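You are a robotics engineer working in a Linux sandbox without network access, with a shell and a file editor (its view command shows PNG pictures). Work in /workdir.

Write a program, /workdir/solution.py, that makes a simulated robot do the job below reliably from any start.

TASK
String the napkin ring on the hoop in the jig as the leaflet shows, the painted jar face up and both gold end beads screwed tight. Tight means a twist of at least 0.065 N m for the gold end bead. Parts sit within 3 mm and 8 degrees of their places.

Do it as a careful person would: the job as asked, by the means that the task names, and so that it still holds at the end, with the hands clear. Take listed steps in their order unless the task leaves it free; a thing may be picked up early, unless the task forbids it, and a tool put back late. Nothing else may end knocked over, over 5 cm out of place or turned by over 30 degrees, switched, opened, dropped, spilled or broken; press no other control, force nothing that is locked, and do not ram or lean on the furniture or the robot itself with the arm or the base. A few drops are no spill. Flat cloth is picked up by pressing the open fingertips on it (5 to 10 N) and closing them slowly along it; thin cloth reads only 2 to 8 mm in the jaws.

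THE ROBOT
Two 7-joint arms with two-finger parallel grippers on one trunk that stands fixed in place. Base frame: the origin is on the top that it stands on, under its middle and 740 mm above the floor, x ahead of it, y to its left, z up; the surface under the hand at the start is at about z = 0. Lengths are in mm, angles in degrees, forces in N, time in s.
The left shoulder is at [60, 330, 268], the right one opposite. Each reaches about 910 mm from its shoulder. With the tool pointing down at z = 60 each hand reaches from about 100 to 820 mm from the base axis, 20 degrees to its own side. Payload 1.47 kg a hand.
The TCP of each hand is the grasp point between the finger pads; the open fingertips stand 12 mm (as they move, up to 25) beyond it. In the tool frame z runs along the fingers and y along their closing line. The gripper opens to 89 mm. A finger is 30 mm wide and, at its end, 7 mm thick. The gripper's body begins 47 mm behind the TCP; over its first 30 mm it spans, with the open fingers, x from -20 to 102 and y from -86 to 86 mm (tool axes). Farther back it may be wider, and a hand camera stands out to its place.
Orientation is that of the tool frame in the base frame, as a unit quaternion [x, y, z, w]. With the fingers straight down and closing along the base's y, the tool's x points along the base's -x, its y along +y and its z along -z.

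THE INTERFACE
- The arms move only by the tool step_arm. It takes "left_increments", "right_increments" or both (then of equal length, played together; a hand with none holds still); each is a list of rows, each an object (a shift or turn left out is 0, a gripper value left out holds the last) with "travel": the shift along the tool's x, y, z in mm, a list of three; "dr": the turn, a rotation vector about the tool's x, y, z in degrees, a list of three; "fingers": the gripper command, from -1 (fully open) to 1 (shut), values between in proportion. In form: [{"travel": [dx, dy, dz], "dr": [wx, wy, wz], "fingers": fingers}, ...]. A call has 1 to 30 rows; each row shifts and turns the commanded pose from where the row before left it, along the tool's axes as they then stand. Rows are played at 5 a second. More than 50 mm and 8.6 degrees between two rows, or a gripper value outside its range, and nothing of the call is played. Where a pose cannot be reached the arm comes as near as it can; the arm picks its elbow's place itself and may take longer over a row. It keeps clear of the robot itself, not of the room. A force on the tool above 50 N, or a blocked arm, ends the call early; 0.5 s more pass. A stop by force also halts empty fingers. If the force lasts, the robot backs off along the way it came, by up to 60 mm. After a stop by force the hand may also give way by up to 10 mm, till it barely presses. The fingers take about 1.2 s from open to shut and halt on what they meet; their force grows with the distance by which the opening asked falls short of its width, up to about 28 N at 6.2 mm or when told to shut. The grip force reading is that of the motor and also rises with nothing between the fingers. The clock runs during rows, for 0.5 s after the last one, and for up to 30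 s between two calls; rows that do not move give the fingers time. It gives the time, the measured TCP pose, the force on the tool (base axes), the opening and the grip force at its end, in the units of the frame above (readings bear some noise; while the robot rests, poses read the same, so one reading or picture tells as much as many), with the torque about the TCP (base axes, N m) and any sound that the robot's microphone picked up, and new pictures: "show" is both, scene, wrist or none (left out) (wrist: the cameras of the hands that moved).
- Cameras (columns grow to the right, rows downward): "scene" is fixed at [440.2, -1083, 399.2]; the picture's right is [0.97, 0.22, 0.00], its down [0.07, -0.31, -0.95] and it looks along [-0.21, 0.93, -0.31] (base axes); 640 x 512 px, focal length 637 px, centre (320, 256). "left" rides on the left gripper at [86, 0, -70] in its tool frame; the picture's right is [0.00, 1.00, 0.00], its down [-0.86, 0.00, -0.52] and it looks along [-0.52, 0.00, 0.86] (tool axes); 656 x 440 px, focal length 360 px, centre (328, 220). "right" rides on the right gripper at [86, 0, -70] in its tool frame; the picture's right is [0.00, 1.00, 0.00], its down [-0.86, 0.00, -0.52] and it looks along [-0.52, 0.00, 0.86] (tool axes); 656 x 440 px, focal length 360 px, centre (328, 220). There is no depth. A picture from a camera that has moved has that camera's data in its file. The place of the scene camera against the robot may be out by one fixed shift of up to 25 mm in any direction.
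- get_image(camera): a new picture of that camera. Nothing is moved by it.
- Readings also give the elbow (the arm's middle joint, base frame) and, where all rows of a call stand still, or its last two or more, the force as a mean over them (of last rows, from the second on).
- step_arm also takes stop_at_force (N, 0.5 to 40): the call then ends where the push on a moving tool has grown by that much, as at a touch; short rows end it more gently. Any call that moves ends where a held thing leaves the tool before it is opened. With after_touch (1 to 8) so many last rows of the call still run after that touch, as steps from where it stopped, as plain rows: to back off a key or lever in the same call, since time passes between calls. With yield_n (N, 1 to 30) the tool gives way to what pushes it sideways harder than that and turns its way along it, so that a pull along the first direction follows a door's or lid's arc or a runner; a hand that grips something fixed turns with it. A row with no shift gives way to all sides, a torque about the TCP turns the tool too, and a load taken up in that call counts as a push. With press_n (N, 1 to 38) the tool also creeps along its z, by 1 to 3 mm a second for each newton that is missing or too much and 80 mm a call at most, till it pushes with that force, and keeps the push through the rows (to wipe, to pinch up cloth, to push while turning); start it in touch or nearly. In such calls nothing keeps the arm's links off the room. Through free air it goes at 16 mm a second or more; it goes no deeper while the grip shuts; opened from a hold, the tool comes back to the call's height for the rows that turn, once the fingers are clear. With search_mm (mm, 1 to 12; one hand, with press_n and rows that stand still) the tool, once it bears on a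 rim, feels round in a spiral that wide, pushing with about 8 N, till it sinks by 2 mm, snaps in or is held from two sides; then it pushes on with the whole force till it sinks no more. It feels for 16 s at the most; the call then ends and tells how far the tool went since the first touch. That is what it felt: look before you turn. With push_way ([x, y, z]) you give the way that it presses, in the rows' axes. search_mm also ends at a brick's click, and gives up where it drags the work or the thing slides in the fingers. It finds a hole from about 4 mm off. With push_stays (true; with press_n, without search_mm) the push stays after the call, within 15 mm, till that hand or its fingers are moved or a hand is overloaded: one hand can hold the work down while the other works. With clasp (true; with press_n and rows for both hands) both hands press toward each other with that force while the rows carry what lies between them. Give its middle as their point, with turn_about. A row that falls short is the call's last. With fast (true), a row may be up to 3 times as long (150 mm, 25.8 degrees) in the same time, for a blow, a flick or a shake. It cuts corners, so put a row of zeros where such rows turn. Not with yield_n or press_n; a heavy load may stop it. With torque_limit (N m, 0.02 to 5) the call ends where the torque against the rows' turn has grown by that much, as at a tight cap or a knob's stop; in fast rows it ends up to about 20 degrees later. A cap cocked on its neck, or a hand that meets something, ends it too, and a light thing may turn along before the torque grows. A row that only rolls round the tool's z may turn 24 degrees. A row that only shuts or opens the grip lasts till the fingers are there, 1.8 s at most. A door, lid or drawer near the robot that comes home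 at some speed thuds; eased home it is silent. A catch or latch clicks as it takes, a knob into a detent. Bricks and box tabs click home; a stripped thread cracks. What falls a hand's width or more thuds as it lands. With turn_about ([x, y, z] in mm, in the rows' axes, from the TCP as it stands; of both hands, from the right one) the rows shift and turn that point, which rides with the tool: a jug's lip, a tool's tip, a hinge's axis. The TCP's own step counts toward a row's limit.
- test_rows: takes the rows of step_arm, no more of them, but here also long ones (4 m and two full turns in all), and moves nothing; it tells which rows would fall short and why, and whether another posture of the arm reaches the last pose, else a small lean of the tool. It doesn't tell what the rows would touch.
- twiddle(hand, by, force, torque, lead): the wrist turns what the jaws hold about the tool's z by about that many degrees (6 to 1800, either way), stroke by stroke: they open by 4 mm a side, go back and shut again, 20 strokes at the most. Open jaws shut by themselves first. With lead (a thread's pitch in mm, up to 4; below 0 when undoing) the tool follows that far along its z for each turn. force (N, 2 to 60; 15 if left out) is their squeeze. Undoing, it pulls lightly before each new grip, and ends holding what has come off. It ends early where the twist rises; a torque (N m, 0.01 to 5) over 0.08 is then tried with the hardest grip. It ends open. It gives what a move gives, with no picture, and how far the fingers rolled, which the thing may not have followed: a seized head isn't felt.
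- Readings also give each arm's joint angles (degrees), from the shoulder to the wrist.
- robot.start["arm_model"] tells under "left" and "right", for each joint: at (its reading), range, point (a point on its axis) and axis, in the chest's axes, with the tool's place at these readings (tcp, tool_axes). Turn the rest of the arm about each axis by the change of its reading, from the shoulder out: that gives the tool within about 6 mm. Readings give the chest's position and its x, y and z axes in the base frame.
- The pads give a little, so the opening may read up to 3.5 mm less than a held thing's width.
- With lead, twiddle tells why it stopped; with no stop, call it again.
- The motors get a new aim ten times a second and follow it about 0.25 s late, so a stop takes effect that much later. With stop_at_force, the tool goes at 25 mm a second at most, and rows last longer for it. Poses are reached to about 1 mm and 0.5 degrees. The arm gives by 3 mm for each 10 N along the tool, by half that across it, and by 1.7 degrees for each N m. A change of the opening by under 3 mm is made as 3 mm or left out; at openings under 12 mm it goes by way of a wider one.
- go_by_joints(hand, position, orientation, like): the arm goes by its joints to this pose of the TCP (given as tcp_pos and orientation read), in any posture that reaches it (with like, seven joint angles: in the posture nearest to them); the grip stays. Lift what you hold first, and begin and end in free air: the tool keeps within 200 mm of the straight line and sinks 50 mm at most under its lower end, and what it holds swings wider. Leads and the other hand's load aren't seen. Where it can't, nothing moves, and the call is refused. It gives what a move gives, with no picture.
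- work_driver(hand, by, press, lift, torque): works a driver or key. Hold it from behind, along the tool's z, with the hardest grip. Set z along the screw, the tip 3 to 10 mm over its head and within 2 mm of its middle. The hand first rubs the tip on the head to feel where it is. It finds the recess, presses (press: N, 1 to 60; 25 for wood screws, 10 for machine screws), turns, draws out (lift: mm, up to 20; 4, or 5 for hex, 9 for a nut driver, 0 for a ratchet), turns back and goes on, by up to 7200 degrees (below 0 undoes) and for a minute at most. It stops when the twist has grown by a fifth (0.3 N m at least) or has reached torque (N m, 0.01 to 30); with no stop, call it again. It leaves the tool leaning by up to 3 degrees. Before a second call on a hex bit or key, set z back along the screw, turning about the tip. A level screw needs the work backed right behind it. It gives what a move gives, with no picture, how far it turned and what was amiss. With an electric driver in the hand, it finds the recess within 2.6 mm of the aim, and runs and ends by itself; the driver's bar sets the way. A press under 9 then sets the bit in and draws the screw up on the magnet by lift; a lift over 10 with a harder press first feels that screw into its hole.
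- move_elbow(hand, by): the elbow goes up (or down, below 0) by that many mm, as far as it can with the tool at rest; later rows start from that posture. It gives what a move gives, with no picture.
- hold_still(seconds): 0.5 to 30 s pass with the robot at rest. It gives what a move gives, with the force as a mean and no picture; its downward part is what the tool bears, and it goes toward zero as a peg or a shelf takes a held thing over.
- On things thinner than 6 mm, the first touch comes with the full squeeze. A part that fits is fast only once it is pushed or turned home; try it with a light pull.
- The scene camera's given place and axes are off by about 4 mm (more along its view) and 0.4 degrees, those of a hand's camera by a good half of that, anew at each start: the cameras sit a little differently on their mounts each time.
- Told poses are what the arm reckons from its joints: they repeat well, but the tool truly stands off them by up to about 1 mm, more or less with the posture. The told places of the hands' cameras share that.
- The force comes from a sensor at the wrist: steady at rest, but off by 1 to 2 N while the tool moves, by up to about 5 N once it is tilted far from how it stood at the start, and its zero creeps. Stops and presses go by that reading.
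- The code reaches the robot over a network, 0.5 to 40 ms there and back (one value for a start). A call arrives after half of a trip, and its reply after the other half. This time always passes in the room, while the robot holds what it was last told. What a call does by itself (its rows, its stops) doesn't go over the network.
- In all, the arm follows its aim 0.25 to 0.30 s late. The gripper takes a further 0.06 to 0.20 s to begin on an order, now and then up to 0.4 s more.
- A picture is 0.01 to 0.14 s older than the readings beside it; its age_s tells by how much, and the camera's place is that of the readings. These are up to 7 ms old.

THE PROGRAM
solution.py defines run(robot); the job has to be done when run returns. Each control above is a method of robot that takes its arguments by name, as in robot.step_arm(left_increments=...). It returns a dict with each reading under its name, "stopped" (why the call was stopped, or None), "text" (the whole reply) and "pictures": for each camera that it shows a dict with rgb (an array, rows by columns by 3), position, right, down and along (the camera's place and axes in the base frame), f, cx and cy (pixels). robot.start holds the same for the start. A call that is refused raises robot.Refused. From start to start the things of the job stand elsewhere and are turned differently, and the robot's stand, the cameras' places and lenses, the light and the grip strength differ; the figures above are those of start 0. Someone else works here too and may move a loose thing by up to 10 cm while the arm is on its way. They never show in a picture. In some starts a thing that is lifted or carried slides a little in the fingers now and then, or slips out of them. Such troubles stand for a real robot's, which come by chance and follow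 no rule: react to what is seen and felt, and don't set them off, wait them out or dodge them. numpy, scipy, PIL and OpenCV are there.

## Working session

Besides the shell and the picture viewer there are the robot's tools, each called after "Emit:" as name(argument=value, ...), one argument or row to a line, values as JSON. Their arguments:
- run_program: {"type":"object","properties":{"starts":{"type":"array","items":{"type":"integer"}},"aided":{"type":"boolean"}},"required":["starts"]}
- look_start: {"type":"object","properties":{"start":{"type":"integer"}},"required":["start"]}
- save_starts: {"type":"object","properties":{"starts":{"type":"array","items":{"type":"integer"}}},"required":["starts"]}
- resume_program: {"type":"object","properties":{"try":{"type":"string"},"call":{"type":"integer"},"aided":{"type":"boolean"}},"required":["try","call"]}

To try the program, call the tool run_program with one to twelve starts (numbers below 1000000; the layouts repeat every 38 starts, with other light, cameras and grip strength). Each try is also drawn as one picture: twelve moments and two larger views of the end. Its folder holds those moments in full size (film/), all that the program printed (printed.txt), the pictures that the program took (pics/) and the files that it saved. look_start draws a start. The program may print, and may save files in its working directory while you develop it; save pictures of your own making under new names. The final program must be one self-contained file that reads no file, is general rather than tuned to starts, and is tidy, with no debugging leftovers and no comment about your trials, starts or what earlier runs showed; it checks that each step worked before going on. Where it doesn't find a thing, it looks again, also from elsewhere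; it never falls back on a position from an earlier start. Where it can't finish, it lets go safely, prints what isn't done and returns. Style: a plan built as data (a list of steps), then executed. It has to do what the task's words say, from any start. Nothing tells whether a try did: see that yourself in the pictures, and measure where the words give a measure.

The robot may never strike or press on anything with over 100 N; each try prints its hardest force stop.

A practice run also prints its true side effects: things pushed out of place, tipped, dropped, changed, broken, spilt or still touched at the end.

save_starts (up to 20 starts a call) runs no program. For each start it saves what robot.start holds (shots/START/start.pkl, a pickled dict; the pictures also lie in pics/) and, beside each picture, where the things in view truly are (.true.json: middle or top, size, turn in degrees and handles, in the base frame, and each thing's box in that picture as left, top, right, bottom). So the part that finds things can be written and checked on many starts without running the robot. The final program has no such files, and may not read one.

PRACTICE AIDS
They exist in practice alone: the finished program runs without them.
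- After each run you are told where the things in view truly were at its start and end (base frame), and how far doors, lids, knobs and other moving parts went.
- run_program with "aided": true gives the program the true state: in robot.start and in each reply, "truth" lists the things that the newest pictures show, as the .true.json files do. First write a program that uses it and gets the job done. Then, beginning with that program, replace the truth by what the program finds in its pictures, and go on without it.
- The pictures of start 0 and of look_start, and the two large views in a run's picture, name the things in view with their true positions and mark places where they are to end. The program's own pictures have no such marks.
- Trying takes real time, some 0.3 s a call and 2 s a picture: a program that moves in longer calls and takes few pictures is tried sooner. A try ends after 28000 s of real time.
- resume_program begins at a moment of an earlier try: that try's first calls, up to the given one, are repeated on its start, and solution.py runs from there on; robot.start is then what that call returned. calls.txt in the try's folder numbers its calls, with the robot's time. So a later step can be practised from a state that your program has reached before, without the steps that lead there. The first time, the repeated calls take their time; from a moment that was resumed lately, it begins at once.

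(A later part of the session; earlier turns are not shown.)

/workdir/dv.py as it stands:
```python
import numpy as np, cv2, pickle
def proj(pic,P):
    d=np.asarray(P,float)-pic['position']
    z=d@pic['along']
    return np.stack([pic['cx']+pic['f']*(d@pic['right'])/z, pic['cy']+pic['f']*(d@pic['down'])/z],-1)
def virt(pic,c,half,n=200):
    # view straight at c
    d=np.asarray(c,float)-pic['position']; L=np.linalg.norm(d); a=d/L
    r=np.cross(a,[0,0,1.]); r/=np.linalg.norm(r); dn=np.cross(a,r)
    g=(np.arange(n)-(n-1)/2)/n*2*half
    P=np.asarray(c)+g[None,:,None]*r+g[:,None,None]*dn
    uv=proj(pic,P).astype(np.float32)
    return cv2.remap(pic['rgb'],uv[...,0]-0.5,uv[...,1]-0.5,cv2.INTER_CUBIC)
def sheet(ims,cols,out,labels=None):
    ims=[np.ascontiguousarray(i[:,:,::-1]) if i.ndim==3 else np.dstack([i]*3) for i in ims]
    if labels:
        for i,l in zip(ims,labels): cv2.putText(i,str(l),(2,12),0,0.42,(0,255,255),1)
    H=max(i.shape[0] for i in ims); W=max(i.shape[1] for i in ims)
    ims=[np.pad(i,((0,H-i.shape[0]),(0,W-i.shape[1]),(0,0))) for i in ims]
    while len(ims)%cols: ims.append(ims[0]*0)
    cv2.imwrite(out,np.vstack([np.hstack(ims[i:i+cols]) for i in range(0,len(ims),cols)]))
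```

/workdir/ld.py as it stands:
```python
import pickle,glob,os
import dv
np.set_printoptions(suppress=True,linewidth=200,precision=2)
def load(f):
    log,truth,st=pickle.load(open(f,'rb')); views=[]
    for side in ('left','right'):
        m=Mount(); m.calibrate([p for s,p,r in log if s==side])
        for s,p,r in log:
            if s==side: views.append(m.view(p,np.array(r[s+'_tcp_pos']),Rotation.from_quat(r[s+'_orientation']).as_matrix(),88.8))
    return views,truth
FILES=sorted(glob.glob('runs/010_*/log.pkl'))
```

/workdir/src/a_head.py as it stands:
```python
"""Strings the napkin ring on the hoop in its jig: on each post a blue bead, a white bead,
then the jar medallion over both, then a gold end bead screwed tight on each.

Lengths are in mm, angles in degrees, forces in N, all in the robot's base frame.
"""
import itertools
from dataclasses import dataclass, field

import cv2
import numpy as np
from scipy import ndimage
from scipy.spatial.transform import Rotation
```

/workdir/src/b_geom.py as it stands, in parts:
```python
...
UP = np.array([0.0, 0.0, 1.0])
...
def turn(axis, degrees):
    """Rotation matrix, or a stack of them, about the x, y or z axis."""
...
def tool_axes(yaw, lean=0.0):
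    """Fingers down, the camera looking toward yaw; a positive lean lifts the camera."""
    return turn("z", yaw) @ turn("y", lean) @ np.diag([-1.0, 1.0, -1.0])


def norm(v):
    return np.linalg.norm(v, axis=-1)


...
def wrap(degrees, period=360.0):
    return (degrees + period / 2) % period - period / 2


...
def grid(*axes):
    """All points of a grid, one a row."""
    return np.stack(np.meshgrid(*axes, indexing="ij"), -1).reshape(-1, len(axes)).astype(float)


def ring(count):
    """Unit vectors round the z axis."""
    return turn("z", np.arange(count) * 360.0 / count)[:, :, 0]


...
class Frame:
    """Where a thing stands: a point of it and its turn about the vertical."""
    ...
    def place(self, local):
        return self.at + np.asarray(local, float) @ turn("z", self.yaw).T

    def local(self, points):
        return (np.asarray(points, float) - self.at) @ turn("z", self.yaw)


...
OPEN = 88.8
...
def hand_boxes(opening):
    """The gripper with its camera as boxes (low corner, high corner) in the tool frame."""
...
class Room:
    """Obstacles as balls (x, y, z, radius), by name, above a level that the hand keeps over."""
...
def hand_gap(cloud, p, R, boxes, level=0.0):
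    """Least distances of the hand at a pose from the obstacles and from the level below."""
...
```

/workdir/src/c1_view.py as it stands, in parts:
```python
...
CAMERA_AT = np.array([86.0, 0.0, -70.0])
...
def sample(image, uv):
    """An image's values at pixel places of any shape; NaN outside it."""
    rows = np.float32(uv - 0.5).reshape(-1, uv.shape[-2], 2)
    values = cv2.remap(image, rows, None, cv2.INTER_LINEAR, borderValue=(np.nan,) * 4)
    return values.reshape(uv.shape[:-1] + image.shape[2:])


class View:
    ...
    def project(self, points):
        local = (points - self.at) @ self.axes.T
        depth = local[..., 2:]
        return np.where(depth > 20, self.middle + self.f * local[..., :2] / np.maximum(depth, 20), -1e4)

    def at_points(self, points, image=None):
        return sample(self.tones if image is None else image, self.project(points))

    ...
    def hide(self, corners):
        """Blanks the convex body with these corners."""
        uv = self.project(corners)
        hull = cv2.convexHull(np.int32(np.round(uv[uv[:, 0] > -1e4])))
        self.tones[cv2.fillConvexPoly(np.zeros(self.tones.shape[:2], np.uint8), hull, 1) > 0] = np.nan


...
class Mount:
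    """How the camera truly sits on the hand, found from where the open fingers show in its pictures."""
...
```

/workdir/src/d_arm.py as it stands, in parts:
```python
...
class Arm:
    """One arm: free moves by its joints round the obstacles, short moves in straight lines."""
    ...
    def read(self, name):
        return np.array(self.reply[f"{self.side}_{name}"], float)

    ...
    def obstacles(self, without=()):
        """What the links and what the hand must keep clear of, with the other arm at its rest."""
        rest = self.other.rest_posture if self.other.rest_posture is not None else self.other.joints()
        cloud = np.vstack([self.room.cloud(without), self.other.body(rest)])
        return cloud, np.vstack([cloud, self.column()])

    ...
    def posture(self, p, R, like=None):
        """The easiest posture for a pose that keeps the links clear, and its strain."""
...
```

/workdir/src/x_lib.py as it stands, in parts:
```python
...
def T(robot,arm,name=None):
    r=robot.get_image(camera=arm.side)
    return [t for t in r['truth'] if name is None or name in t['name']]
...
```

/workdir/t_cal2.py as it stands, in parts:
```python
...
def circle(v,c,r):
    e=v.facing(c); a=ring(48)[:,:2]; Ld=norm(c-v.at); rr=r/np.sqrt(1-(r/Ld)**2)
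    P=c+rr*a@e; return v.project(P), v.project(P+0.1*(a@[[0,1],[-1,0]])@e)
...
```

View /workdir/v/o.png

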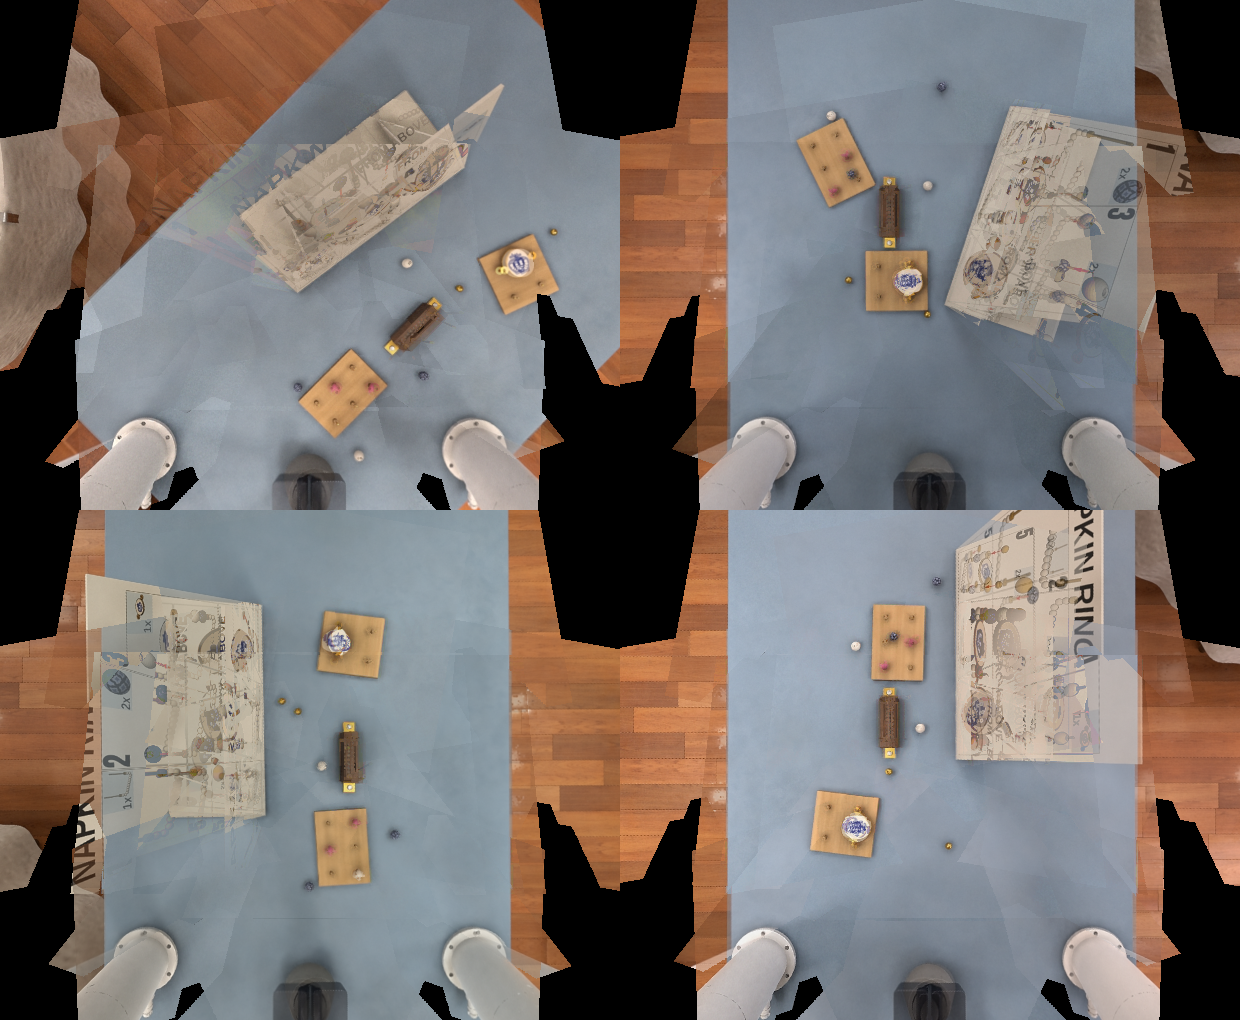

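```bash
cd /workdir; cat > src/c2_find.py <<'E'


# ---------------------------------------------------------------- finding things from above

# Mean and spread of each material's tones.
TONES = {"table": ((-0.1, 0.0, 0.0), (0.6, 0.06, 0.06)),
         "floor": ((-0.2, 0.60, -0.45), (0.6, 0.15, 0.15)),
         "wood": ((0.0, 0.34, -0.44), (0.4, 0.09, 0.11)),
         "jig": ((-0.55, 0.36, -0.28), (0.35, 0.11, 0.11)),
         "white": ((0.3, 0.17, -0.16), (0.3, 0.07, 0.07)),
         "blue": ((-0.7, 0.05, 0.10), (0.35, 0.12, 0.14)),
         "print": ((-0.5, 0.05, 0.45), (0.5, 0.15, 0.25)),
         "gold": ((-0.2, 0.33, -0.95), (0.7, 0.16, 0.28)),
         "pink": ((-0.2, 0.70, 0.10), (0.5, 0.20, 0.14))}
RADIUS = {"blue": 9.0, "white": 9.0, "pink": 9.0, "gold": 7.0}
AREA = np.array([[-60.0, -660.0], [980.0, 660.0]])
POSTS = np.array([[-35.0, 0.0, 81.0], [35.0, 0.0, 81.0]])
STAND = np.array([[x, y, z] for x in (-210, 210) for y, z in ((-96.5, 0), (96.5, 0), (38.5, 265))], float)
BOARDS = {"bead board": ((75, 52), grid([-50, 0, 50], [-26, 26], [0])),
          "medallion board": ((60, 62), grid([-35, 35], [-27, 27], [0]))}


def likeness(tones, *kinds):
    """From 0 to 1: how well tones match the best of these materials."""
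    return np.float32(np.max([np.exp(-0.25 * norm((tones - TONES[k][0]) / TONES[k][1]) ** 2) for k in kinds], 0))


def patch(x, y, hollow=(0, 0)):
    """Points that fill a rectangle, given by its half sides, but for a hollow in its middle."""
    points = grid(np.arange(1 - x, x, 2), np.arange(1 - y, y, 2))
    return points[(np.abs(points) > hollow).any(1)]


def disc(radius, hollow=0.0):
    points = grid(*[np.arange(-int(radius), radius + 0.1)] * 2)
    return points[(norm(points) <= radius) & (norm(points) >= hollow)]


class Chart:
    """Maps of the table top, merged from several views."""

    def __init__(self, views, step, area=AREA):
        self.views, self.step, self.corner = views, step, area[0]
        xs, ys = (np.arange(low, high, step) for low, high in area.T)
        self.points = grid(xs, ys, [0]).reshape(len(xs), len(ys), 3)
        self.layers = {}

    def map(self, z, *kinds, anywhere=False):
        """The materials' share at height z: the mean of the views, or the most that any of them shows."""
        if z not in self.layers:
            self.layers[z] = [view.project(self.points + z * UP) for view in self.views]
        shares = np.array([sample(cv2.blur(likeness(view.tones, *kinds), (3, 3)), uv)
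                           for view, uv in zip(self.views, self.layers[z])])
        if anywhere:
            return np.nan_to_num(np.fmax.reduce(shares), nan=1.0)
        return np.float32(np.nansum(shares, 0) / np.maximum(np.sum(~np.isnan(shares), 0), 1))

    def mean(self, image, points, yaw=0.0):
        """At every place, a map's mean over a pattern of points round it."""
        cells = points @ turn("z", yaw)[:2, :2].T / self.step
        half = int(np.abs(cells).max()) + 1
        kernel = np.histogram2d(*cells.T, bins=[np.arange(-half - 0.5, half + 1)] * 2)[0]
        return cv2.filter2D(image, -1, kernel / len(points), borderType=cv2.BORDER_CONSTANT)

    def peak(self, score):
        return self.points[np.unravel_index(np.argmax(score), score.shape)].copy(), score.max()

    def match(self, parts, yaws):
        """The place and turn at which a thing's parts (map, points, weight) fit best, and how well."""
        def best(yaw):
            at, score = self.peak(sum(weight * self.mean(image, points, yaw) for image, points, weight in parts))
            return Frame(at, yaw), score

        coarse = max(map(best, yaws), key=lambda found: found[1])[0].yaw
        return max(map(best, coarse + np.linspace(-0.6, 0.6, 7) * (yaws[1] - yaws[0])), key=lambda found: found[1])

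    def inside(self, frame, x, y):
        return (np.abs(frame.local(self.points)[..., :2]) < [x, y]).all(-1)


def find_stand(views):
    chart = Chart(views, 5.0)
    low, high = (1 - chart.map(z, "table", "floor", anywhere=True) for z in (0, 240))
    rim = patch(230, 116, (212, 98))
    return chart.match([(low, patch(210, 96), 1), (low, patch(210, 10) - [0, 86], 0.5),
                        (low, rim[rim[:, 1] < 0], -1), (high, patch(205, 6) + [0, 30], 0.5)], np.arange(0, 360, 6))


def find_jig(chart):
    dark, brass = chart.map(26, "jig"), chart.map(2, "gold")
    plates = np.vstack([patch(8, 11) + [x, 0] for x in (-61, 61)])
    return chart.match([(dark, patch(49, 18), 1), (dark, patch(65, 34, (55, 24)), -1), (brass, plates, 0.7)],
                       np.arange(0, 180, 6))


def find_boards(chart):
    wood, table, found = chart.map(8, "wood"), chart.map(8, "table"), {}
    while len(found) < len(BOARDS):
        fits = {name: chart.match([(wood, patch(x, y), 0.5), (wood - table, patch(x, y, (x - 8, y - 8)), 0.25),
                                   (table - wood, patch(x + 8, y + 8, (x, y)), 0.25)], np.arange(0, 180, 6))
                for name, ((x, y), _) in BOARDS.items() if name not in found}
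        name = max(fits, key=lambda name: fits[name][1])
        found[name] = fits[name]
        wood = np.where(chart.inside(fits[name][0], *BOARDS[name][0]), 0, wood)
    return found


def find_medallion(chart):
    eyelets = np.vstack([disc(7) + [x, 0] for x in (-35, 35)])
    fits = []
    for z in (24, 4):
        white, ink, gold = (chart.map(z, kind) for kind in ("white", "print", "gold"))
        frame, score = chart.match([(ink, disc(14), 1), (white, disc(25, 20), 1), (white + ink, disc(38, 31), -1),
                                    (gold, eyelets, 0.5)], np.arange(0, 180, 10))
        fits.append((Frame(frame.at + z * UP, frame.yaw), score))
    return max(fits, key=lambda found: found[1])


def find_beads(chart, kind, taken):
    """Likely places of beads of a kind, with their scores, best first; none within the mask taken."""
    radius, heights = RADIUS[kind], (8, 15, 22)
    maps = [chart.map(z, kind) for z in heights]
    around = [disc(4.5) + way[:2] * (radius + 8) for way in ring(8)]
    scores = np.array([chart.mean(m, disc(radius - 2)) - np.sort([chart.mean(m, side) for side in around], 0)[-3]
                       for m in maps])
    score, found = np.where(taken, 0, scores.max(0)), []
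    while score.max() > 0.12 and len(found) < 5:
        at, value = chart.peak(score)
        here = norm(chart.points - at)
        found.append((at + heights[np.argmax(scores[:, here == 0])] * UP, value))
        score[here < 1.7 * radius] = 0
    return found
E
cat > t_find.py <<'E'
exec(''.join(open('src/'+f).read() for f in ('a_head.py','b_geom.py','c1_view.py','c2_find.py'))+open('ld.py').read())
import time,sys
for f in FILES[int(sys.argv[1]):int(sys.argv[2])]:
    views,truth=load(f); t0=time.time()
    def tru(name): 
        o=[]
        for t in truth:
            if name in t['name']: o.append(t)
        return o
    def cmp(name,found,per):
        t=tru(name)
        if not t: return name+' no truth'
        t=t[0]; fr,s=found
        return '%s %.2f (%.0f,%.0f,%.1f)'%(name,s,*(fr.at-t['centre'])[:2],wrap(fr.yaw-t['yaw'],per))
    st=find_stand(views); t1=time.time()
    for v in views:
        v.hide(st[0].place(STAND*[1.03,1.06,1.03]))
        for y in (-330,330): v.hide(np.vstack([ring(12)*68+[60,y,z] for z in (0,300)]))
        v.hide(np.vstack([ring(12)*56,ring(12)*56+[0,0,40]])); v.hide(grid([-110,85],[-30,30],[75,105]))
    chart=Chart(views,2.0); coarse=Chart(views,3.0)
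    jig=find_jig(coarse); t2=time.time(); b=find_boards(coarse); t3=time.time(); med=find_medallion(coarse); t4=time.time()
    print(f.split('/')[1],cmp('leaflet',st,360),cmp('hoop',jig,180),cmp('bead board',b['bead board'],180),cmp('medallion board',b['medallion board'],90),cmp('jar',med,180))
    taken=chart.inside(jig[0],74,20)|chart.inside(med[0],46,10)|(norm((chart.points-med[0].at)[...,:2])<32)
    out=[]
    for kind in RADIUS:
        c=find_beads(chart,kind,taken); T=np.array([t['centre'] for t in tru(kind)])
        out.append(kind+' '+' '.join(('%.2f[%.0f,%.0f]'%(s,norm((T-p)[:,:2]).min(),(p-T[norm(T-p).argmin()])[2]) if norm(T-p).min()<20 else '%.2f FALSE(%d,%d)'%(s,*p[:2])) for p,s in c))
    print('    ',' | '.join(out),' t %.1f %.1f %.1f %.1f %.1f'%(t1-t0,t2-t1,t3-t2,t4-t3,time.time()-t4))
E
python3 t_find.py 0 12
```

```text
010_start114 leaflet 1.58 (-3,1,0.2) hoop 1.00 (-2,-1,-0.6) bead board 0.81 (-2,1,-0.6) medallion board 0.71 (-1,0,0.2) jar 1.62 (-1,1,-1.0)
     blue 0.38 FALSE(358,-228) 0.38[7,14] 0.33[4,0] 0.32 FALSE(724,-288) 0.28 FALSE(350,-214) | white 0.88 FALSE(780,-380) 0.84[0,7] 0.71 FALSE(776,-364) 0.66 FALSE(850,460) 0.54 FALSE(858,474) | pink 0.89[9,-14] 0.88[2,0] 0.27[8,0] 0.21 FALSE(172,-122) | gold 0.64[1,2] 0.62[4,8] 0.32 FALSE(450,-452) 0.31 FALSE(54,-452) 0.28 FALSE(88,-456)  t 1.6 1.2 4.5 2.4 5.0
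010_start115 leaflet 1.65 (0,0,-179.8) hoop 1.03 (0,1,0.0) bead board 0.81 (-1,0,0.2) medallion board 0.69 (1,1,-0.2) jar 1.63 (-2,1,1.0)
     blue 0.34 FALSE(102,-396) 0.30 FALSE(92,-408) 0.28 FALSE(-52,46) 0.27[6,0] 0.27 FALSE(486,60) | white 0.85[0,-1] 0.80[1,0] 0.58 FALSE(178,10) 0.54 FALSE(580,-654) 0.51 FALSE(356,-234) | pink 0.81[1,0] 0.81[2,0] 0.15 FALSE(652,30) | gold 0.61[2,2] 0.59[1,2] 0.30 FALSE(48,456) 0.28 FALSE(184,0) 0.26 FALSE(76,484)  t 1.5 1.3 3.7 2.2 4.1
010_start116 leaflet 1.57 (4,2,-0.4) hoop 1.00 (0,-1,0.0) bead board 0.77 (-2,-1,1.4) medallion board 0.71 (0,0,1.4) jar 1.55 (1,-3,-1.0)
     blue 0.37 FALSE(36,234) 0.37[3,-7] 0.35 FALSE(80,246) 0.34 FALSE(402,-102) 0.33 FALSE(22,242) | white 0.81[2,0] 0.75[4,0] 0.38 FALSE(348,638) 0.35 FALSE(578,-424) 0.32 FALSE(568,646) | pink 0.81[2,0] 0.81[1,0] 0.20 FALSE(366,-182) | gold 0.57[1,2] 0.41 FALSE(40,-466) 0.39 FALSE(50,-454) 0.30 FALSE(80,-480) 0.28 FALSE(74,-492)  t 1.4 1.2 3.6 1.9 3.7
010_start117 leaflet 1.57 (2,-2,0.0) hoop 1.00 (-1,1,0.0) bead board 0.80 (-1,-1,0.4) medallion board 0.71 (1,1,1.2) jar 1.59 (-2,1,0.0)
     blue 0.59[1,-1] 0.35 FALSE(-54,-222) 0.35 FALSE(-54,202) 0.34 FALSE(100,-400) 0.30[6,0] | white 0.92 FALSE(286,-236) 0.88 FALSE(346,-254) 0.81[1,0] 0.81[1,0] 0.55 FALSE(634,-654) | pink 0.85[2,0] 0.84[1,0] 0.20 FALSE(574,204) 0.14 FALSE(644,180) | gold 0.66[0,2] 0.62[1,2] 0.36 FALSE(54,448) 0.36 FALSE(46,458) 0.34 FALSE(74,492)  t 1.4 1.2 3.2 2.3 4.2
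010_start118 leaflet 1.72 (-2,1,0.4) hoop 0.57 (248,607,87.6) bead board 0.78 (-2,0,0.4) medallion board 0.73 (1,-2,0.2) jar 1.60 (-12,-3,3.0)
     blue 0.65[3,0] 0.60[2,0] 0.49 FALSE(246,68) 0.40 FALSE(56,-452) 0.36 FALSE(348,226) | white 0.82[2,0] 0.82[1,-1] 0.54 FALSE(968,452) 0.53 FALSE(156,-146) 0.53 FALSE(216,100) | pink 0.90[3,-14] 0.89[4,0] 0.14[14,-14] | gold 0.42 FALSE(212,-32) 0.41 FALSE(226,-38) 0.39 FALSE(158,-170) 0.30 FALSE(284,638) 0.28 FALSE(226,314)  t 1.3 1.2 3.0 1.7 3.7
010_start120 leaflet 1.53 (0,-3,1.0) hoop 0.97 (-1,1,-1.2) bead board 0.76 (-3,-2,0.2) medallion board 0.75 (0,0,0.2) jar 1.63 (0,0,1.0)
     blue 0.58[3,0] 0.36 FALSE(96,-404) 0.33 FALSE(-54,-206) 0.32 FALSE(-54,216) 0.32 FALSE(108,-394) | white 0.84[1,7] 0.81[3,0] 0.51 FALSE(398,-652) 0.47 FALSE(638,-654) 0.40 FALSE(622,-654) | pink 0.87[1,0] 0.84[1,0] 0.27 FALSE(600,232) 0.17 FALSE(640,172) | gold 0.59[2,2] 0.52[4,2] 0.38 FALSE(52,452) 0.35 FALSE(78,482) 0.34 FALSE(74,494)  t 1.3 1.3 3.4 2.1 4.6
010_start123 leaflet 1.59 (2,1,0.2) hoop 0.97 (0,2,0.0) bead board 0.82 (0,0,-0.4) medallion board 0.73 (-2,0,-0.2) jar 1.53 (-2,1,1.0)
     blue 0.45 FALSE(76,246) 0.44 FALSE(92,250) 0.40 FALSE(56,248) 0.39[4,0] 0.39 FALSE(24,238) | white 0.80[2,7] 0.78[1,0] 0.53 FALSE(350,652) 0.41 FALSE(576,-420) 0.41 FALSE(824,446) | pink 0.84[1,0] 0.83[1,0] 0.24 FALSE(336,-106) 0.12 FALSE(282,-56) | gold 0.63[2,2] 0.62[1,2] 0.39 FALSE(52,-452) 0.29 FALSE(74,-492) 0.28 FALSE(226,-110)  t 2.0 1.7 4.7 2.5 5.2
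010_start125 leaflet 1.62 (1,0,0.4) hoop 1.10 (0,0,0.6) bead board 0.77 (3,1,-0.8) medallion board 0.69 (1,4,-0.6) jar 1.35 (0,1,5.0)
     blue 0.44 FALSE(46,-198) 0.33[3,0] 0.29 FALSE(58,-450) 0.26 FALSE(192,-218) 0.26 FALSE(344,-436) | white 0.89[3,-1] 0.83[4,-14] 0.53 FALSE(208,462) 0.51 FALSE(878,474) 0.51 FALSE(522,6) | pink 0.88[2,-7] 0.87[6,-14] 0.31[10,0] 0.12[14,0] | gold 0.72[3,2] 0.63[3,2] 0.55 FALSE(254,-432) 0.33 FALSE(418,-412) 0.30 FALSE(288,-392)  t 1.9 1.4 3.5 1.8 4.2
010_start128 leaflet 1.69 (3,3,-0.2) hoop 1.02 (0,2,0.0) bead board 0.77 (-1,1,0.0) medallion board 0.71 (-2,1,0.2) jar 1.59 (-1,-1,-1.0)
     blue 0.39[1,-1] 0.26 FALSE(100,-398) 0.25 FALSE(530,-98) 0.24[6,0] 0.23 FALSE(98,400) | white 0.82 FALSE(762,328) 0.81[1,0] 0.80 FALSE(794,316) 0.80 FALSE(778,322) 0.79 FALSE(746,330) | pink 0.84[0,0] 0.83[1,0] 0.36 FALSE(384,-238) 0.20 FALSE(360,-170) | gold 0.60[1,1] 0.55[1,2] 0.34 FALSE(58,-446) 0.33 FALSE(50,-458) 0.29 FALSE(98,-474)  t 1.5 1.2 3.4 2.0 4.7
010_start129 leaflet 1.53 (3,-4,1.2) hoop 0.96 (-1,1,0.0) bead board 0.79 (-2,1,-0.4) medallion board 0.70 (-2,1,-0.2) jar 1.50 (-2,1,-1.0)
     blue 0.46[3,-1] 0.38 FALSE(100,-402) 0.38 FALSE(-48,-50) 0.35 FALSE(-52,-214) 0.34 FALSE(610,80) | white 0.77[2,0] 0.76 FALSE(970,-336) 0.70[2,0] 0.60 FALSE(954,-336) 0.52 FALSE(630,-654) | pink 0.83[1,0] 0.82[2,0] 0.19 FALSE(702,50) 0.13 FALSE(702,22) | gold 0.53[2,2] 0.52[2,2] 0.38 FALSE(44,462) 0.37 FALSE(52,452) 0.36 FALSE(72,494)  t 1.7 1.5 4.5 2.3 5.1
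010_start130 leaflet 1.60 (3,1,1.0) hoop 1.12 (1,-1,0.6) bead board 0.74 (2,-2,-1.0) medallion board 0.75 (2,-2,-0.4) jar 1.71 (-11,-4,2.0)
     blue 0.60[11,-14] 0.50[6,0] 0.34 FALSE(-52,-48) 0.28 FALSE(296,226) 0.26[8,14] | white 0.88[1,0] 0.54 FALSE(970,-278) 0.50 FALSE(148,88) 0.45 FALSE(474,408) 0.41 FALSE(972,222) | pink 0.89[3,-7] 0.86[1,0] 0.51 FALSE(298,418) 0.44 FALSE(366,394) 0.15[13,0] | gold 0.67[5,2] 0.66[3,2] 0.40 FALSE(162,110) 0.39 FALSE(396,474) 0.30 FALSE(56,-448)  t 2.1 1.5 4.8 2.3 5.1
010_start132 leaflet 1.59 (0,1,1.0) hoop 1.05 (-2,2,-0.6) bead board 0.80 (-1,-1,0.8) medallion board 0.26 (-2,0,0.6) jar 0.54 (187,885,-55.0)
     blue 0.38 FALSE(360,-232) 0.33 FALSE(718,-312) 0.31[5,14] 0.31 FALSE(350,-216) 0.29[9,7] | white 0.80[4,0] 0.70 FALSE(856,462) 0.54 FALSE(222,630) 0.53 FALSE(804,-398) 0.49 FALSE(232,618) | pink 0.89[7,-14] 0.85[2,0] 0.28 FALSE(172,-18) 0.22 FALSE(172,6) | gold 0.62[3,2] 0.36 FALSE(386,-300) 0.34 FALSE(290,-634) 0.34 FALSE(284,-646) 0.30 FALSE(52,-452)  t 2.1 1.7 4.5 2.2 5.3
```

```bash
cd /workdir; cat > t_cov.py <<'E'
exec(''.join(open('src/'+f).read() for f in ('a_head.py','b_geom.py','c1_view.py','c2_find.py','d_arm.py'))+open('ld.py').read())
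import json
st=pickle.load(open('shots/0/start.pkl','rb'))
class Rb: start=st
room=Room(); room.level=285
L,Rr=Arm(Rb,'left',room),Arm(Rb,'right',room); L.other,Rr.other=Rr,L
for arm,s in ((L,1),(Rr,-1)):
    q,_=arm.posture(arm.kinematics.shoulder*[1,1,0]+[220,s*250,350],tool_axes(-s*150)); arm.rest_posture=q
pic=dict(st['pictures']['left']); pic['rgb']=np.full_like(pic['rgb'],128)
beads=np.array([t['centre'] for s in range(38) for c in ('scene','left','right') for t in json.load(open(f'shots/{s}/pics/000_{c}.true.json'))['things'] if t['name'].endswith('bead')])
ims=[]
for poses in ([((480,290),-170,31),((720,110),170,31),((470,60),180,25),((320,130),-160,10)],
  [((400,440),-150,25),((560,290),-170,31),((720,110),170,31),((470,60),180,25),((320,130),-160,10),((250,60),-170,20)]):
    views=[]
    for arm,s in ((L,1),(Rr,-1)):
        for (x,y),yaw,lean in poses:
            R=tool_axes(s*yaw,lean); p=np.array([x,s*y,435.])-R@CAMERA_AT
            q,strain=arm.posture(p,R)
            if s>0: print((x,y),strain, q is not None and hand_gap(arm.obstacles()[1],p,R,hand_boxes(OPEN),285))
            v=Mount().view(pic,p,R,88.8)
            for y in (-330,330): v.hide(np.vstack([ring(12)*68+[60,y,z] for z in (0,300)]))
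            v.hide(np.vstack([ring(12)*56,ring(12)*56+[0,0,40]])); v.hide(grid([-110,85],[-30,30],[75,105]))
            views.append(v)
    ch=Chart(views,2.0)
    n=sum(~np.isnan(v.at_points(ch.points)[...,0]) for v in views)
    im=cv2.applyColorMap(np.uint8(np.minimum(n,6)*42),cv2.COLORMAP_JET)[...,::-1].copy()
    for b in beads: cv2.circle(im,(int((b[1]+660)/2),int((b[0]+60)/2)),2,(255,255,255),-1)
    ims.append(im[::-1,::-1])
dv.sheet(ims,2,'v/o.png')
E
python3 t_cov.py
```

```text
(480, 290) 0.030530335246778312 (np.float64(40.0), np.float64(27.350568856230495))
(720, 110) 0.00869443385542186 (np.float64(40.0), np.float64(27.350568856230495))
(470, 60) 0.051192333981400565 (np.float64(40.0), np.float64(32.63579391236942))
(320, 130) 0.01161889074210791 (np.float64(40.0), np.float64(51.31337520743409))
(400, 440) 0.010329674360101852 (np.float64(40.0), np.float64(32.63579391236942))
(560, 290) 0.024670614969312433 (np.float64(40.0), np.float64(27.350568856230495))
(720, 110) 0.00869443385542186 (np.float64(40.0), np.float64(27.350568856230495))
(470, 60) 0.051192333981400565 (np.float64(40.0), np.float64(32.63579391236942))
(320, 130) 0.01161889074210791 (np.float64(40.0), np.float64(51.31337520743409))
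(250, 60) 0.054198636872287986 (np.float64(40.0), np.float64(38.025293571348584))
```

View /workdir/v/o.png

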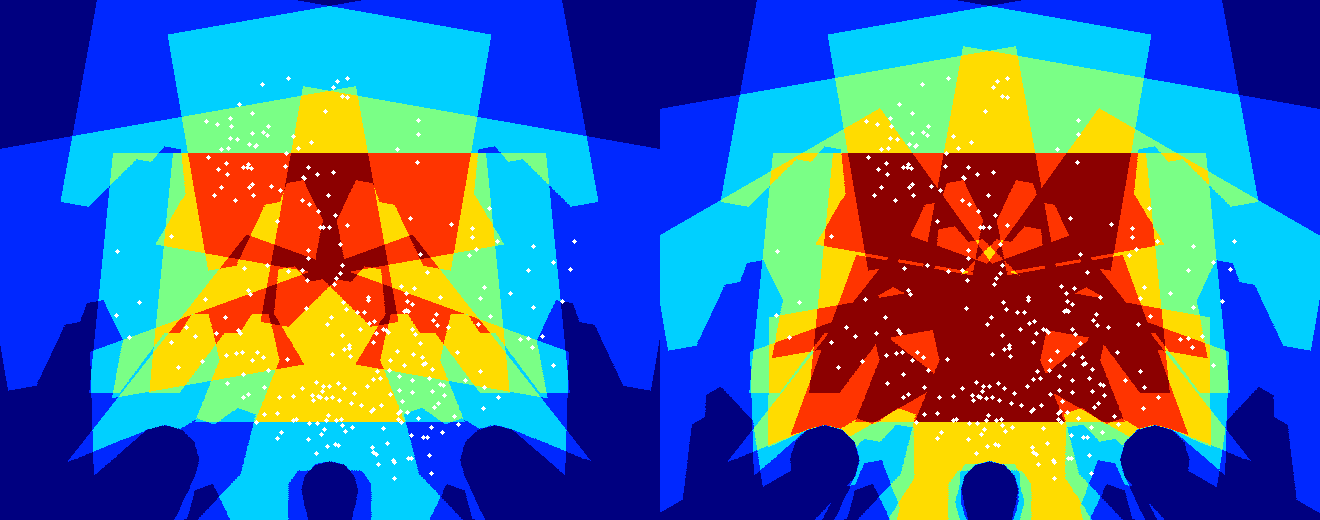

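```bash
cd /workdir; cat > t_stat.py <<'E'
exec(''.join(open('src/'+f).read() for f in ('a_head.py','b_geom.py','c1_view.py','c2_find.py'))+open('ld.py').read())
import warnings; warnings.simplefilter('ignore')
D={}
for f in FILES:
    views,truth=load(f)
    def add(k,pts):
        S=np.array([v.at_points(pts) for v in views]); m=np.nanmedian(S,0); D.setdefault(k,[]).append(np.nanmean(m,0))
    def z3(p,z=0): return np.c_[p,np.full(len(p),z)]
    for t in truth:
        c=np.array(t['centre'],float); fr=Frame(c*[1,1,0],t['yaw']); n=t['name']
        if n.endswith('bead'): add(n,c+z3(disc(4.5 if 'gold' in n else 6.5)))
        if 'hoop' in n:
            add('jig',fr.place(z3(patch(46,16,(99,7))if 0 else patch(46,16),30))); add('plate',fr.place(z3(np.vstack([patch(7,10)+[x,0] for x in(-62,62)]),2)))
            add('nearjig',fr.place(z3(patch(46,34,(0,26))[np.abs(patch(46,34,(0,26))[:,1])>26],0)))
        if 'bead board' in n: add('wood',fr.place(z3(patch(72,50,(64,42)),8)))
        if 'jar' in n: add('ink',fr.place(z3(disc(13),24))); add('face',fr.place(z3(disc(24,21),24))); add('eye',fr.place(z3(np.vstack([disc(6,3)+[x,0] for x in(-35,35)]),24)))
for k,v in D.items():
    v=np.array(v); print('%-14s'%k,len(v),'mean',np.nanmean(v,0),'sd',np.nanstd(v,0),'min',np.nanmin(v,0),'max',np.nanmax(v,0))
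E
python3 t_stat.py
```

```text
white bead     24 mean [ 0.24  0.16 -0.16] sd [0.06 0.02 0.01] min [ 0.13  0.13 -0.19] max [ 0.37  0.2  -0.14]
blue bead      24 mean [-0.48  0.07  0.08] sd [0.09 0.02 0.02] min [-0.66  0.04  0.04] max [-0.35  0.12  0.15]
ink            12 mean [-0.1   0.08  0.18] sd [0.12 0.01 0.06] min [-0.26  0.05  0.06] max [0.18 0.1  0.28]
face           12 mean [ 0.39  0.16 -0.15] sd [0.05 0.02 0.01] min [ 0.27  0.11 -0.17] max [ 0.49  0.19 -0.13]
eye            12 mean [-0.04  0.36 -0.83] sd [0.21 0.06 0.1 ] min [-0.52  0.22 -0.97] max [ 0.32  0.46 -0.55]
gold end bead  24 mean [-0.2   0.31 -0.79] sd [0.08 0.02 0.13] min [-0.4   0.27 -1.14] max [-0.06  0.37 -0.48]
jig            12 mean [-0.57  0.34 -0.3 ] sd [0.04 0.01 0.01] min [-0.63  0.32 -0.33] max [-0.46  0.36 -0.29]
plate          12 mean [ 0.13  0.24 -0.55] sd [0.1  0.02 0.04] min [-0.03  0.2  -0.6 ] max [ 0.33  0.28 -0.45]
nearjig        12 mean [-0.32  0.06 -0.05] sd [0.05 0.04 0.03] min [-0.43  0.01 -0.11] max [-0.23  0.13 -0.  ]
pink bead      24 mean [-0.2   0.7   0.09] sd [0.05 0.02 0.02] min [-0.28  0.66  0.07] max [-0.13  0.76  0.14]
wood           12 mean [ 0.03  0.32 -0.42] sd [0.04 0.01 0.02] min [-0.1   0.31 -0.44] max [ 0.08  0.33 -0.39]
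```

```bash
cd /workdir; python3 - <<'E'
s=open('src/c2_find.py').read()
a=s.index('# Mean and spread'); b=s.index('RADIUS =')
s=s[:a]+'''# Mean and spread of each material's tones.
TONES = {"table": ((-0.1, 0.0, 0.0), (0.45, 0.045, 0.045)),
         "floor": ((-0.2, 0.60, -0.45), (0.6, 0.15, 0.15)),
         "wood": ((-0.05, 0.33, -0.43), (0.3, 0.06, 0.07)),
         "jig": ((-0.58, 0.35, -0.30), (0.2, 0.06, 0.06)),
         "brass": ((0.15, 0.25, -0.65), (0.4, 0.10, 0.20)),
         "ink": ((-0.15, 0.08, 0.22), (0.3, 0.06, 0.16)),
         "white": ((0.28, 0.16, -0.16), (0.18, 0.05, 0.045)),
         "blue": ((-0.52, 0.07, 0.09), (0.2, 0.045, 0.05)),
         "gold": ((-0.22, 0.31, -0.88), (0.3, 0.08, 0.22)),
         "pink": ((-0.2, 0.70, 0.10), (0.25, 0.10, 0.08))}
'''+s[b:]
a=s.index('def likeness'); b=s.index('def patch')
s=s[:a]+'''def likeness(tones, *kinds):
    """From 0 to 1: how well tones match the best of these materials."""
    misses = [((tones - np.float32(TONES[k][0])) / np.float32(TONES[k][1])) ** 2 @ np.float32([1, 1, 1]) for k in kinds]
    return np.nan_to_num(np.exp(-0.2 * np.min(misses, 0)))


'''+s[b:]
a=s.index('        self.layers = {}'); b=s.index('    def mean(')
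s=s[:a]+'''        self.layers = {}

    def tones(self, z):
        """What the views show at height z, on average."""
        if z not in self.layers:
            shown = np.array([view.at_points(self.points + z * UP) for view in self.views])
            count = np.float32(np.sum(~np.isnan(shown), 0))
            self.layers[z] = np.nansum(shown, 0) / np.where(count > 0, count, np.nan)
        return self.layers[z]

    def map(self, z, *kinds):
        return likeness(self.tones(z), *kinds)

    def solid(self, z):
        """Where no view sees through height z to the table or the floor."""
        shown = np.array([view.at_points(self.points + z * UP) for view in self.views])
        return (1 - likeness(shown, "table", "floor").max(0)) * ~np.isnan(shown[..., 0]).all(0)

'''+s[b:]
s=s.replace('''(1 - chart.map(z, "table", "floor", anywhere=True) for z in (0, 240))''','chart.solid(0), chart.solid(240)')
s=s.replace('''(high, patch(205, 6) + [0, 30], 0.5)], np''','''(high, patch(205, 6) + [0, 30], 0.5),
                        (high, patch(205, 6) - [0, 40], -0.5)], np''')
s=s.replace('chart.map(26, "jig"), chart.map(2, "gold")','chart.map(28, "jig"), chart.map(2, "brass")').replace('"print"','"ink"')
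a=s.index('def find_beads')
s=s[:a]+'''def find_beads(chart, kind, taken):
    """Likely places of beads of a kind, with their scores, best first; none within the mask taken."""
    radius, heights, scores = RADIUS[kind], (7, 15, 22), []
    around = [disc(3.5) + way[:2] * (radius + 7) for way in ring(8)]
    for z in heights:
        tones = chart.tones(z)
        like = likeness(cv2.blur(tones, (3, 3)), kind)
        ground = likeness(tones, "table", "wood") + 0.5 * np.isnan(tones[..., 0])
        alike, clear = (np.sort([chart.mean(image, side) for side in around], 0) for image in (like, np.float32(ground)))
        scores.append((chart.mean(like, disc(radius - 2)) - alike[-2]) * np.clip(2 * clear[3], 0, 1))
    score, found = np.where(taken, 0, np.max(scores, 0)), []
    while score.max() > 0.1 and len(found) < 5:
        at, value = chart.peak(score)
        here = norm(chart.points - at)
        found.append((at + heights[np.argmax(np.array(scores)[:, here == 0])] * UP, value))
        score[here < 1.7 * radius] = 0
    return found
'''
open('src/c2_find.py','w').write(s)
s=open('t_find.py').read()
s=s.replace("    taken=chart","    for v in views: v.hide(jig[0].place(grid([-50,50],[-19,19],[0,31]))); v.hide(med[0].place(np.vstack([ring(16)*30,grid([-43,43],[-7,7],[0])])))\n    taken=chart")
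open('t_find.py','w').write(s)
E
python3 t_find.py 0 12
```

```text
010_start114 leaflet 1.30 (-3,-4,1.4) hoop 1.16 (-2,-1,-0.6) bead board 0.79 (-2,1,-0.6) medallion board 0.70 (-1,3,0.2) jar 1.53 (-1,1,-7.0)
     blue  | white 0.86[6,-1] 0.47[10,14] 0.12 FALSE(264,-146) 0.12 FALSE(264,-84) 0.10 FALSE(108,-70) | pink 0.87[2,0] 0.13 FALSE(174,-130) | gold 0.28 FALSE(188,-146)  t 1.4 1.0 3.5 1.1 5.2
010_start115 leaflet 1.26 (0,0,-179.8) hoop 1.19 (0,1,0.0) bead board 0.79 (-1,0,0.2) medallion board 0.70 (1,1,-0.2) jar 1.57 (-2,1,43.0)
     blue 0.66[4,-1] 0.30 FALSE(254,-214) 0.22 FALSE(268,-206) 0.18 FALSE(-52,-296) 0.14 FALSE(678,170) | white 0.24 FALSE(718,110) 0.23 FALSE(578,122) 0.22 FALSE(272,112) 0.14 FALSE(702,118) 0.14 FALSE(256,116) | pink  | gold 0.82[2,1] 0.35 FALSE(712,110) 0.26 FALSE(582,116) 0.16 FALSE(616,110) 0.13 FALSE(700,110)  t 1.1 1.5 4.5 1.7 5.7
010_start116 leaflet 1.36 (4,2,-0.4) hoop 1.19 (0,-1,-1.2) bead board 0.76 (1,-1,1.4) medallion board 0.70 (0,0,1.4) jar 1.60 (1,-3,-1.0)
     blue 0.53[3,0] 0.13 FALSE(530,-116) 0.12 FALSE(382,-72) 0.12 FALSE(546,-114) 0.11 FALSE(512,-114) | white 0.68[4,0] 0.39 FALSE(604,-114) 0.39 FALSE(624,-196) 0.37 FALSE(392,-188) 0.32 FALSE(254,-88) | pink 0.80[1,0] 0.76[2,0] | gold 0.21 FALSE(386,-182) 0.20 FALSE(604,-194) 0.18 FALSE(548,-120) 0.17 FALSE(270,-116) 0.16 FALSE(588,-116)  t 1.1 1.0 2.9 1.1 4.1
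010_start117 leaflet 1.33 (2,-2,0.0) hoop 1.26 (2,1,-1.2) bead board 0.78 (-1,-1,0.4) medallion board 0.70 (1,1,0.0) jar 1.59 (-2,1,0.0)
     blue 0.69[1,-1] 0.14 FALSE(608,112) 0.13 FALSE(-12,280) 0.11 FALSE(-54,294) 0.11 FALSE(-4,-68) | white 0.90[1,-1] 0.31 FALSE(452,126) 0.26 FALSE(344,126) 0.23 FALSE(678,146) 0.23 FALSE(548,196) | pink 0.90[2,0] 0.90[1,0] | gold 0.81[1,1] 0.17 FALSE(558,196) 0.11 FALSE(688,186) 0.11 FALSE(400,150)  t 1.4 1.0 2.8 1.1 4.1
010_start118 leaflet 1.37 (-2,-4,0.4) hoop 1.05 (-1,-2,0.0) bead board 0.71 (1,-3,0.4) medallion board 0.72 (1,-2,0.2) jar 1.62 (-3,-3,-1.0)
     blue  | white 0.31[4,-9] 0.28 FALSE(130,-74) 0.24 FALSE(40,-142) 0.24 FALSE(52,-164) 0.23 FALSE(254,172) | pink 0.21[7,0] | gold 0.57[3,1] 0.26 FALSE(328,196) 0.20 FALSE(244,202) 0.14 FALSE(252,186)  t 1.2 1.0 3.0 1.1 3.9
010_start120 leaflet 1.24 (0,-3,1.0) hoop 1.24 (-1,1,-1.2) bead board 0.73 (-3,-2,0.2) medallion board 0.75 (0,0,0.2) jar 1.71 (0,3,1.0)
     blue 0.53[1,0] 0.10 FALSE(450,70) | white 0.91[0,0] 0.32 FALSE(404,198) 0.24 FALSE(726,206) 0.24 FALSE(564,150) 0.23 FALSE(296,186) | pink 0.89[1,0] 0.40[5,0] | gold 0.64[2,1] 0.23 FALSE(412,86) 0.16 FALSE(716,210) 0.13 FALSE(592,164) 0.12 FALSE(338,78)  t 1.1 1.1 3.4 1.2 4.1
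010_start123 leaflet 1.35 (2,1,0.2) hoop 1.19 (0,-1,0.0) bead board 0.80 (0,0,-0.4) medallion board 0.72 (-2,0,-0.2) jar 1.79 (-2,1,1.0)
     blue 0.73[1,-1] | white 0.82[3,0] 0.32 FALSE(722,-152) 0.27 FALSE(344,-114) 0.24 FALSE(674,-148) 0.22 FALSE(624,-134) | pink 0.88[1,0] | gold 0.23 FALSE(224,-112) 0.17 FALSE(352,-106) 0.11 FALSE(288,-90)  t 1.7 1.3 3.6 1.1 4.3
010_start125 leaflet 1.51 (1,0,0.4) hoop 1.13 (3,0,-0.6) bead board 0.73 (0,4,-0.8) medallion board 0.68 (1,4,-0.6) jar 1.41 (0,1,7.0)
     blue 0.57[7,7] 0.21 FALSE(54,-198) 0.11 FALSE(116,-208) 0.10 FALSE(98,-206) | white 0.81[2,0] 0.79[3,-1] 0.28 FALSE(182,-174) 0.19 FALSE(64,-154) 0.13 FALSE(116,-72) | pink 0.85[2,0] 0.63[3,0] 0.23 FALSE(140,-146) 0.18 FALSE(152,-216) | gold   t 1.4 1.1 3.2 1.6 4.3
010_start128 leaflet 1.41 (3,3,-0.2) hoop 1.21 (0,2,0.0) bead board 0.74 (-1,1,0.0) medallion board 0.69 (-2,1,0.2) jar 1.74 (2,-1,-1.0)
     blue 0.25[3,-1] | white 0.87[2,0] 0.33 FALSE(550,-150) 0.31 FALSE(660,-114) 0.29 FALSE(302,-102) 0.25 FALSE(660,-134) | pink 0.90[1,0] | gold 0.77[1,0] 0.16 FALSE(314,-136) 0.15 FALSE(272,-192) 0.14 FALSE(404,-174)  t 1.5 1.1 2.7 1.0 4.0
010_start129 leaflet 1.16 (3,1,1.2) hoop 1.23 (-1,1,0.0) bead board 0.76 (-2,1,-0.4) medallion board 0.70 (-2,1,-0.2) jar 1.52 (-2,1,-1.0)
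     blue 0.15 FALSE(606,110) | white 0.28 FALSE(380,96) 0.25 FALSE(762,108) 0.20 FALSE(274,110) 0.17 FALSE(354,94) 0.16 FALSE(618,108) | pink  | gold 0.80[1,1] 0.34 FALSE(760,108) 0.32 FALSE(628,110) 0.22 FALSE(280,130) 0.21 FALSE(374,110)  t 1.2 0.9 3.1 1.0 5.5
010_start130 leaflet 1.37 (3,1,1.0) hoop 1.10 (1,-1,0.6) bead board 0.72 (2,-2,-1.0) medallion board 0.70 (-1,-2,-0.4) jar 1.58 (-2,-1,4.0)
     blue 0.17 FALSE(156,66) 0.15 FALSE(348,66) 0.15 FALSE(10,-270) 0.14 FALSE(-54,-298) 0.11 FALSE(128,200) | white 0.21 FALSE(42,162) 0.18 FALSE(50,146) 0.16 FALSE(58,168) 0.15 FALSE(78,74) 0.15 FALSE(66,102) | pink  | gold 0.26 FALSE(134,66) 0.26 FALSE(92,68) 0.19 FALSE(122,64) 0.18 FALSE(80,68) 0.17 FALSE(146,68)  t 1.6 1.3 4.2 1.5 4.6
010_start132 leaflet 1.38 (0,1,1.0) hoop 1.11 (1,-1,-0.6) bead board 0.77 (-1,-1,-0.4) medallion board 0.71 (-2,0,0.6) jar 1.70 (-2,-3,1.0)
     blue 0.64[1,-1] 0.23 FALSE(258,-206) 0.16 FALSE(-40,292) | white 0.82[2,7] 0.13 FALSE(254,-158) 0.11 FALSE(580,204) 0.11 FALSE(266,-148) | pink 0.89[4,0] | gold 0.62[2,1] 0.25 FALSE(142,-68) 0.24 FALSE(154,-70) 0.20 FALSE(130,-66) 0.19 FALSE(184,-72)  t 1.2 1.0 3.4 1.3 4.4
```

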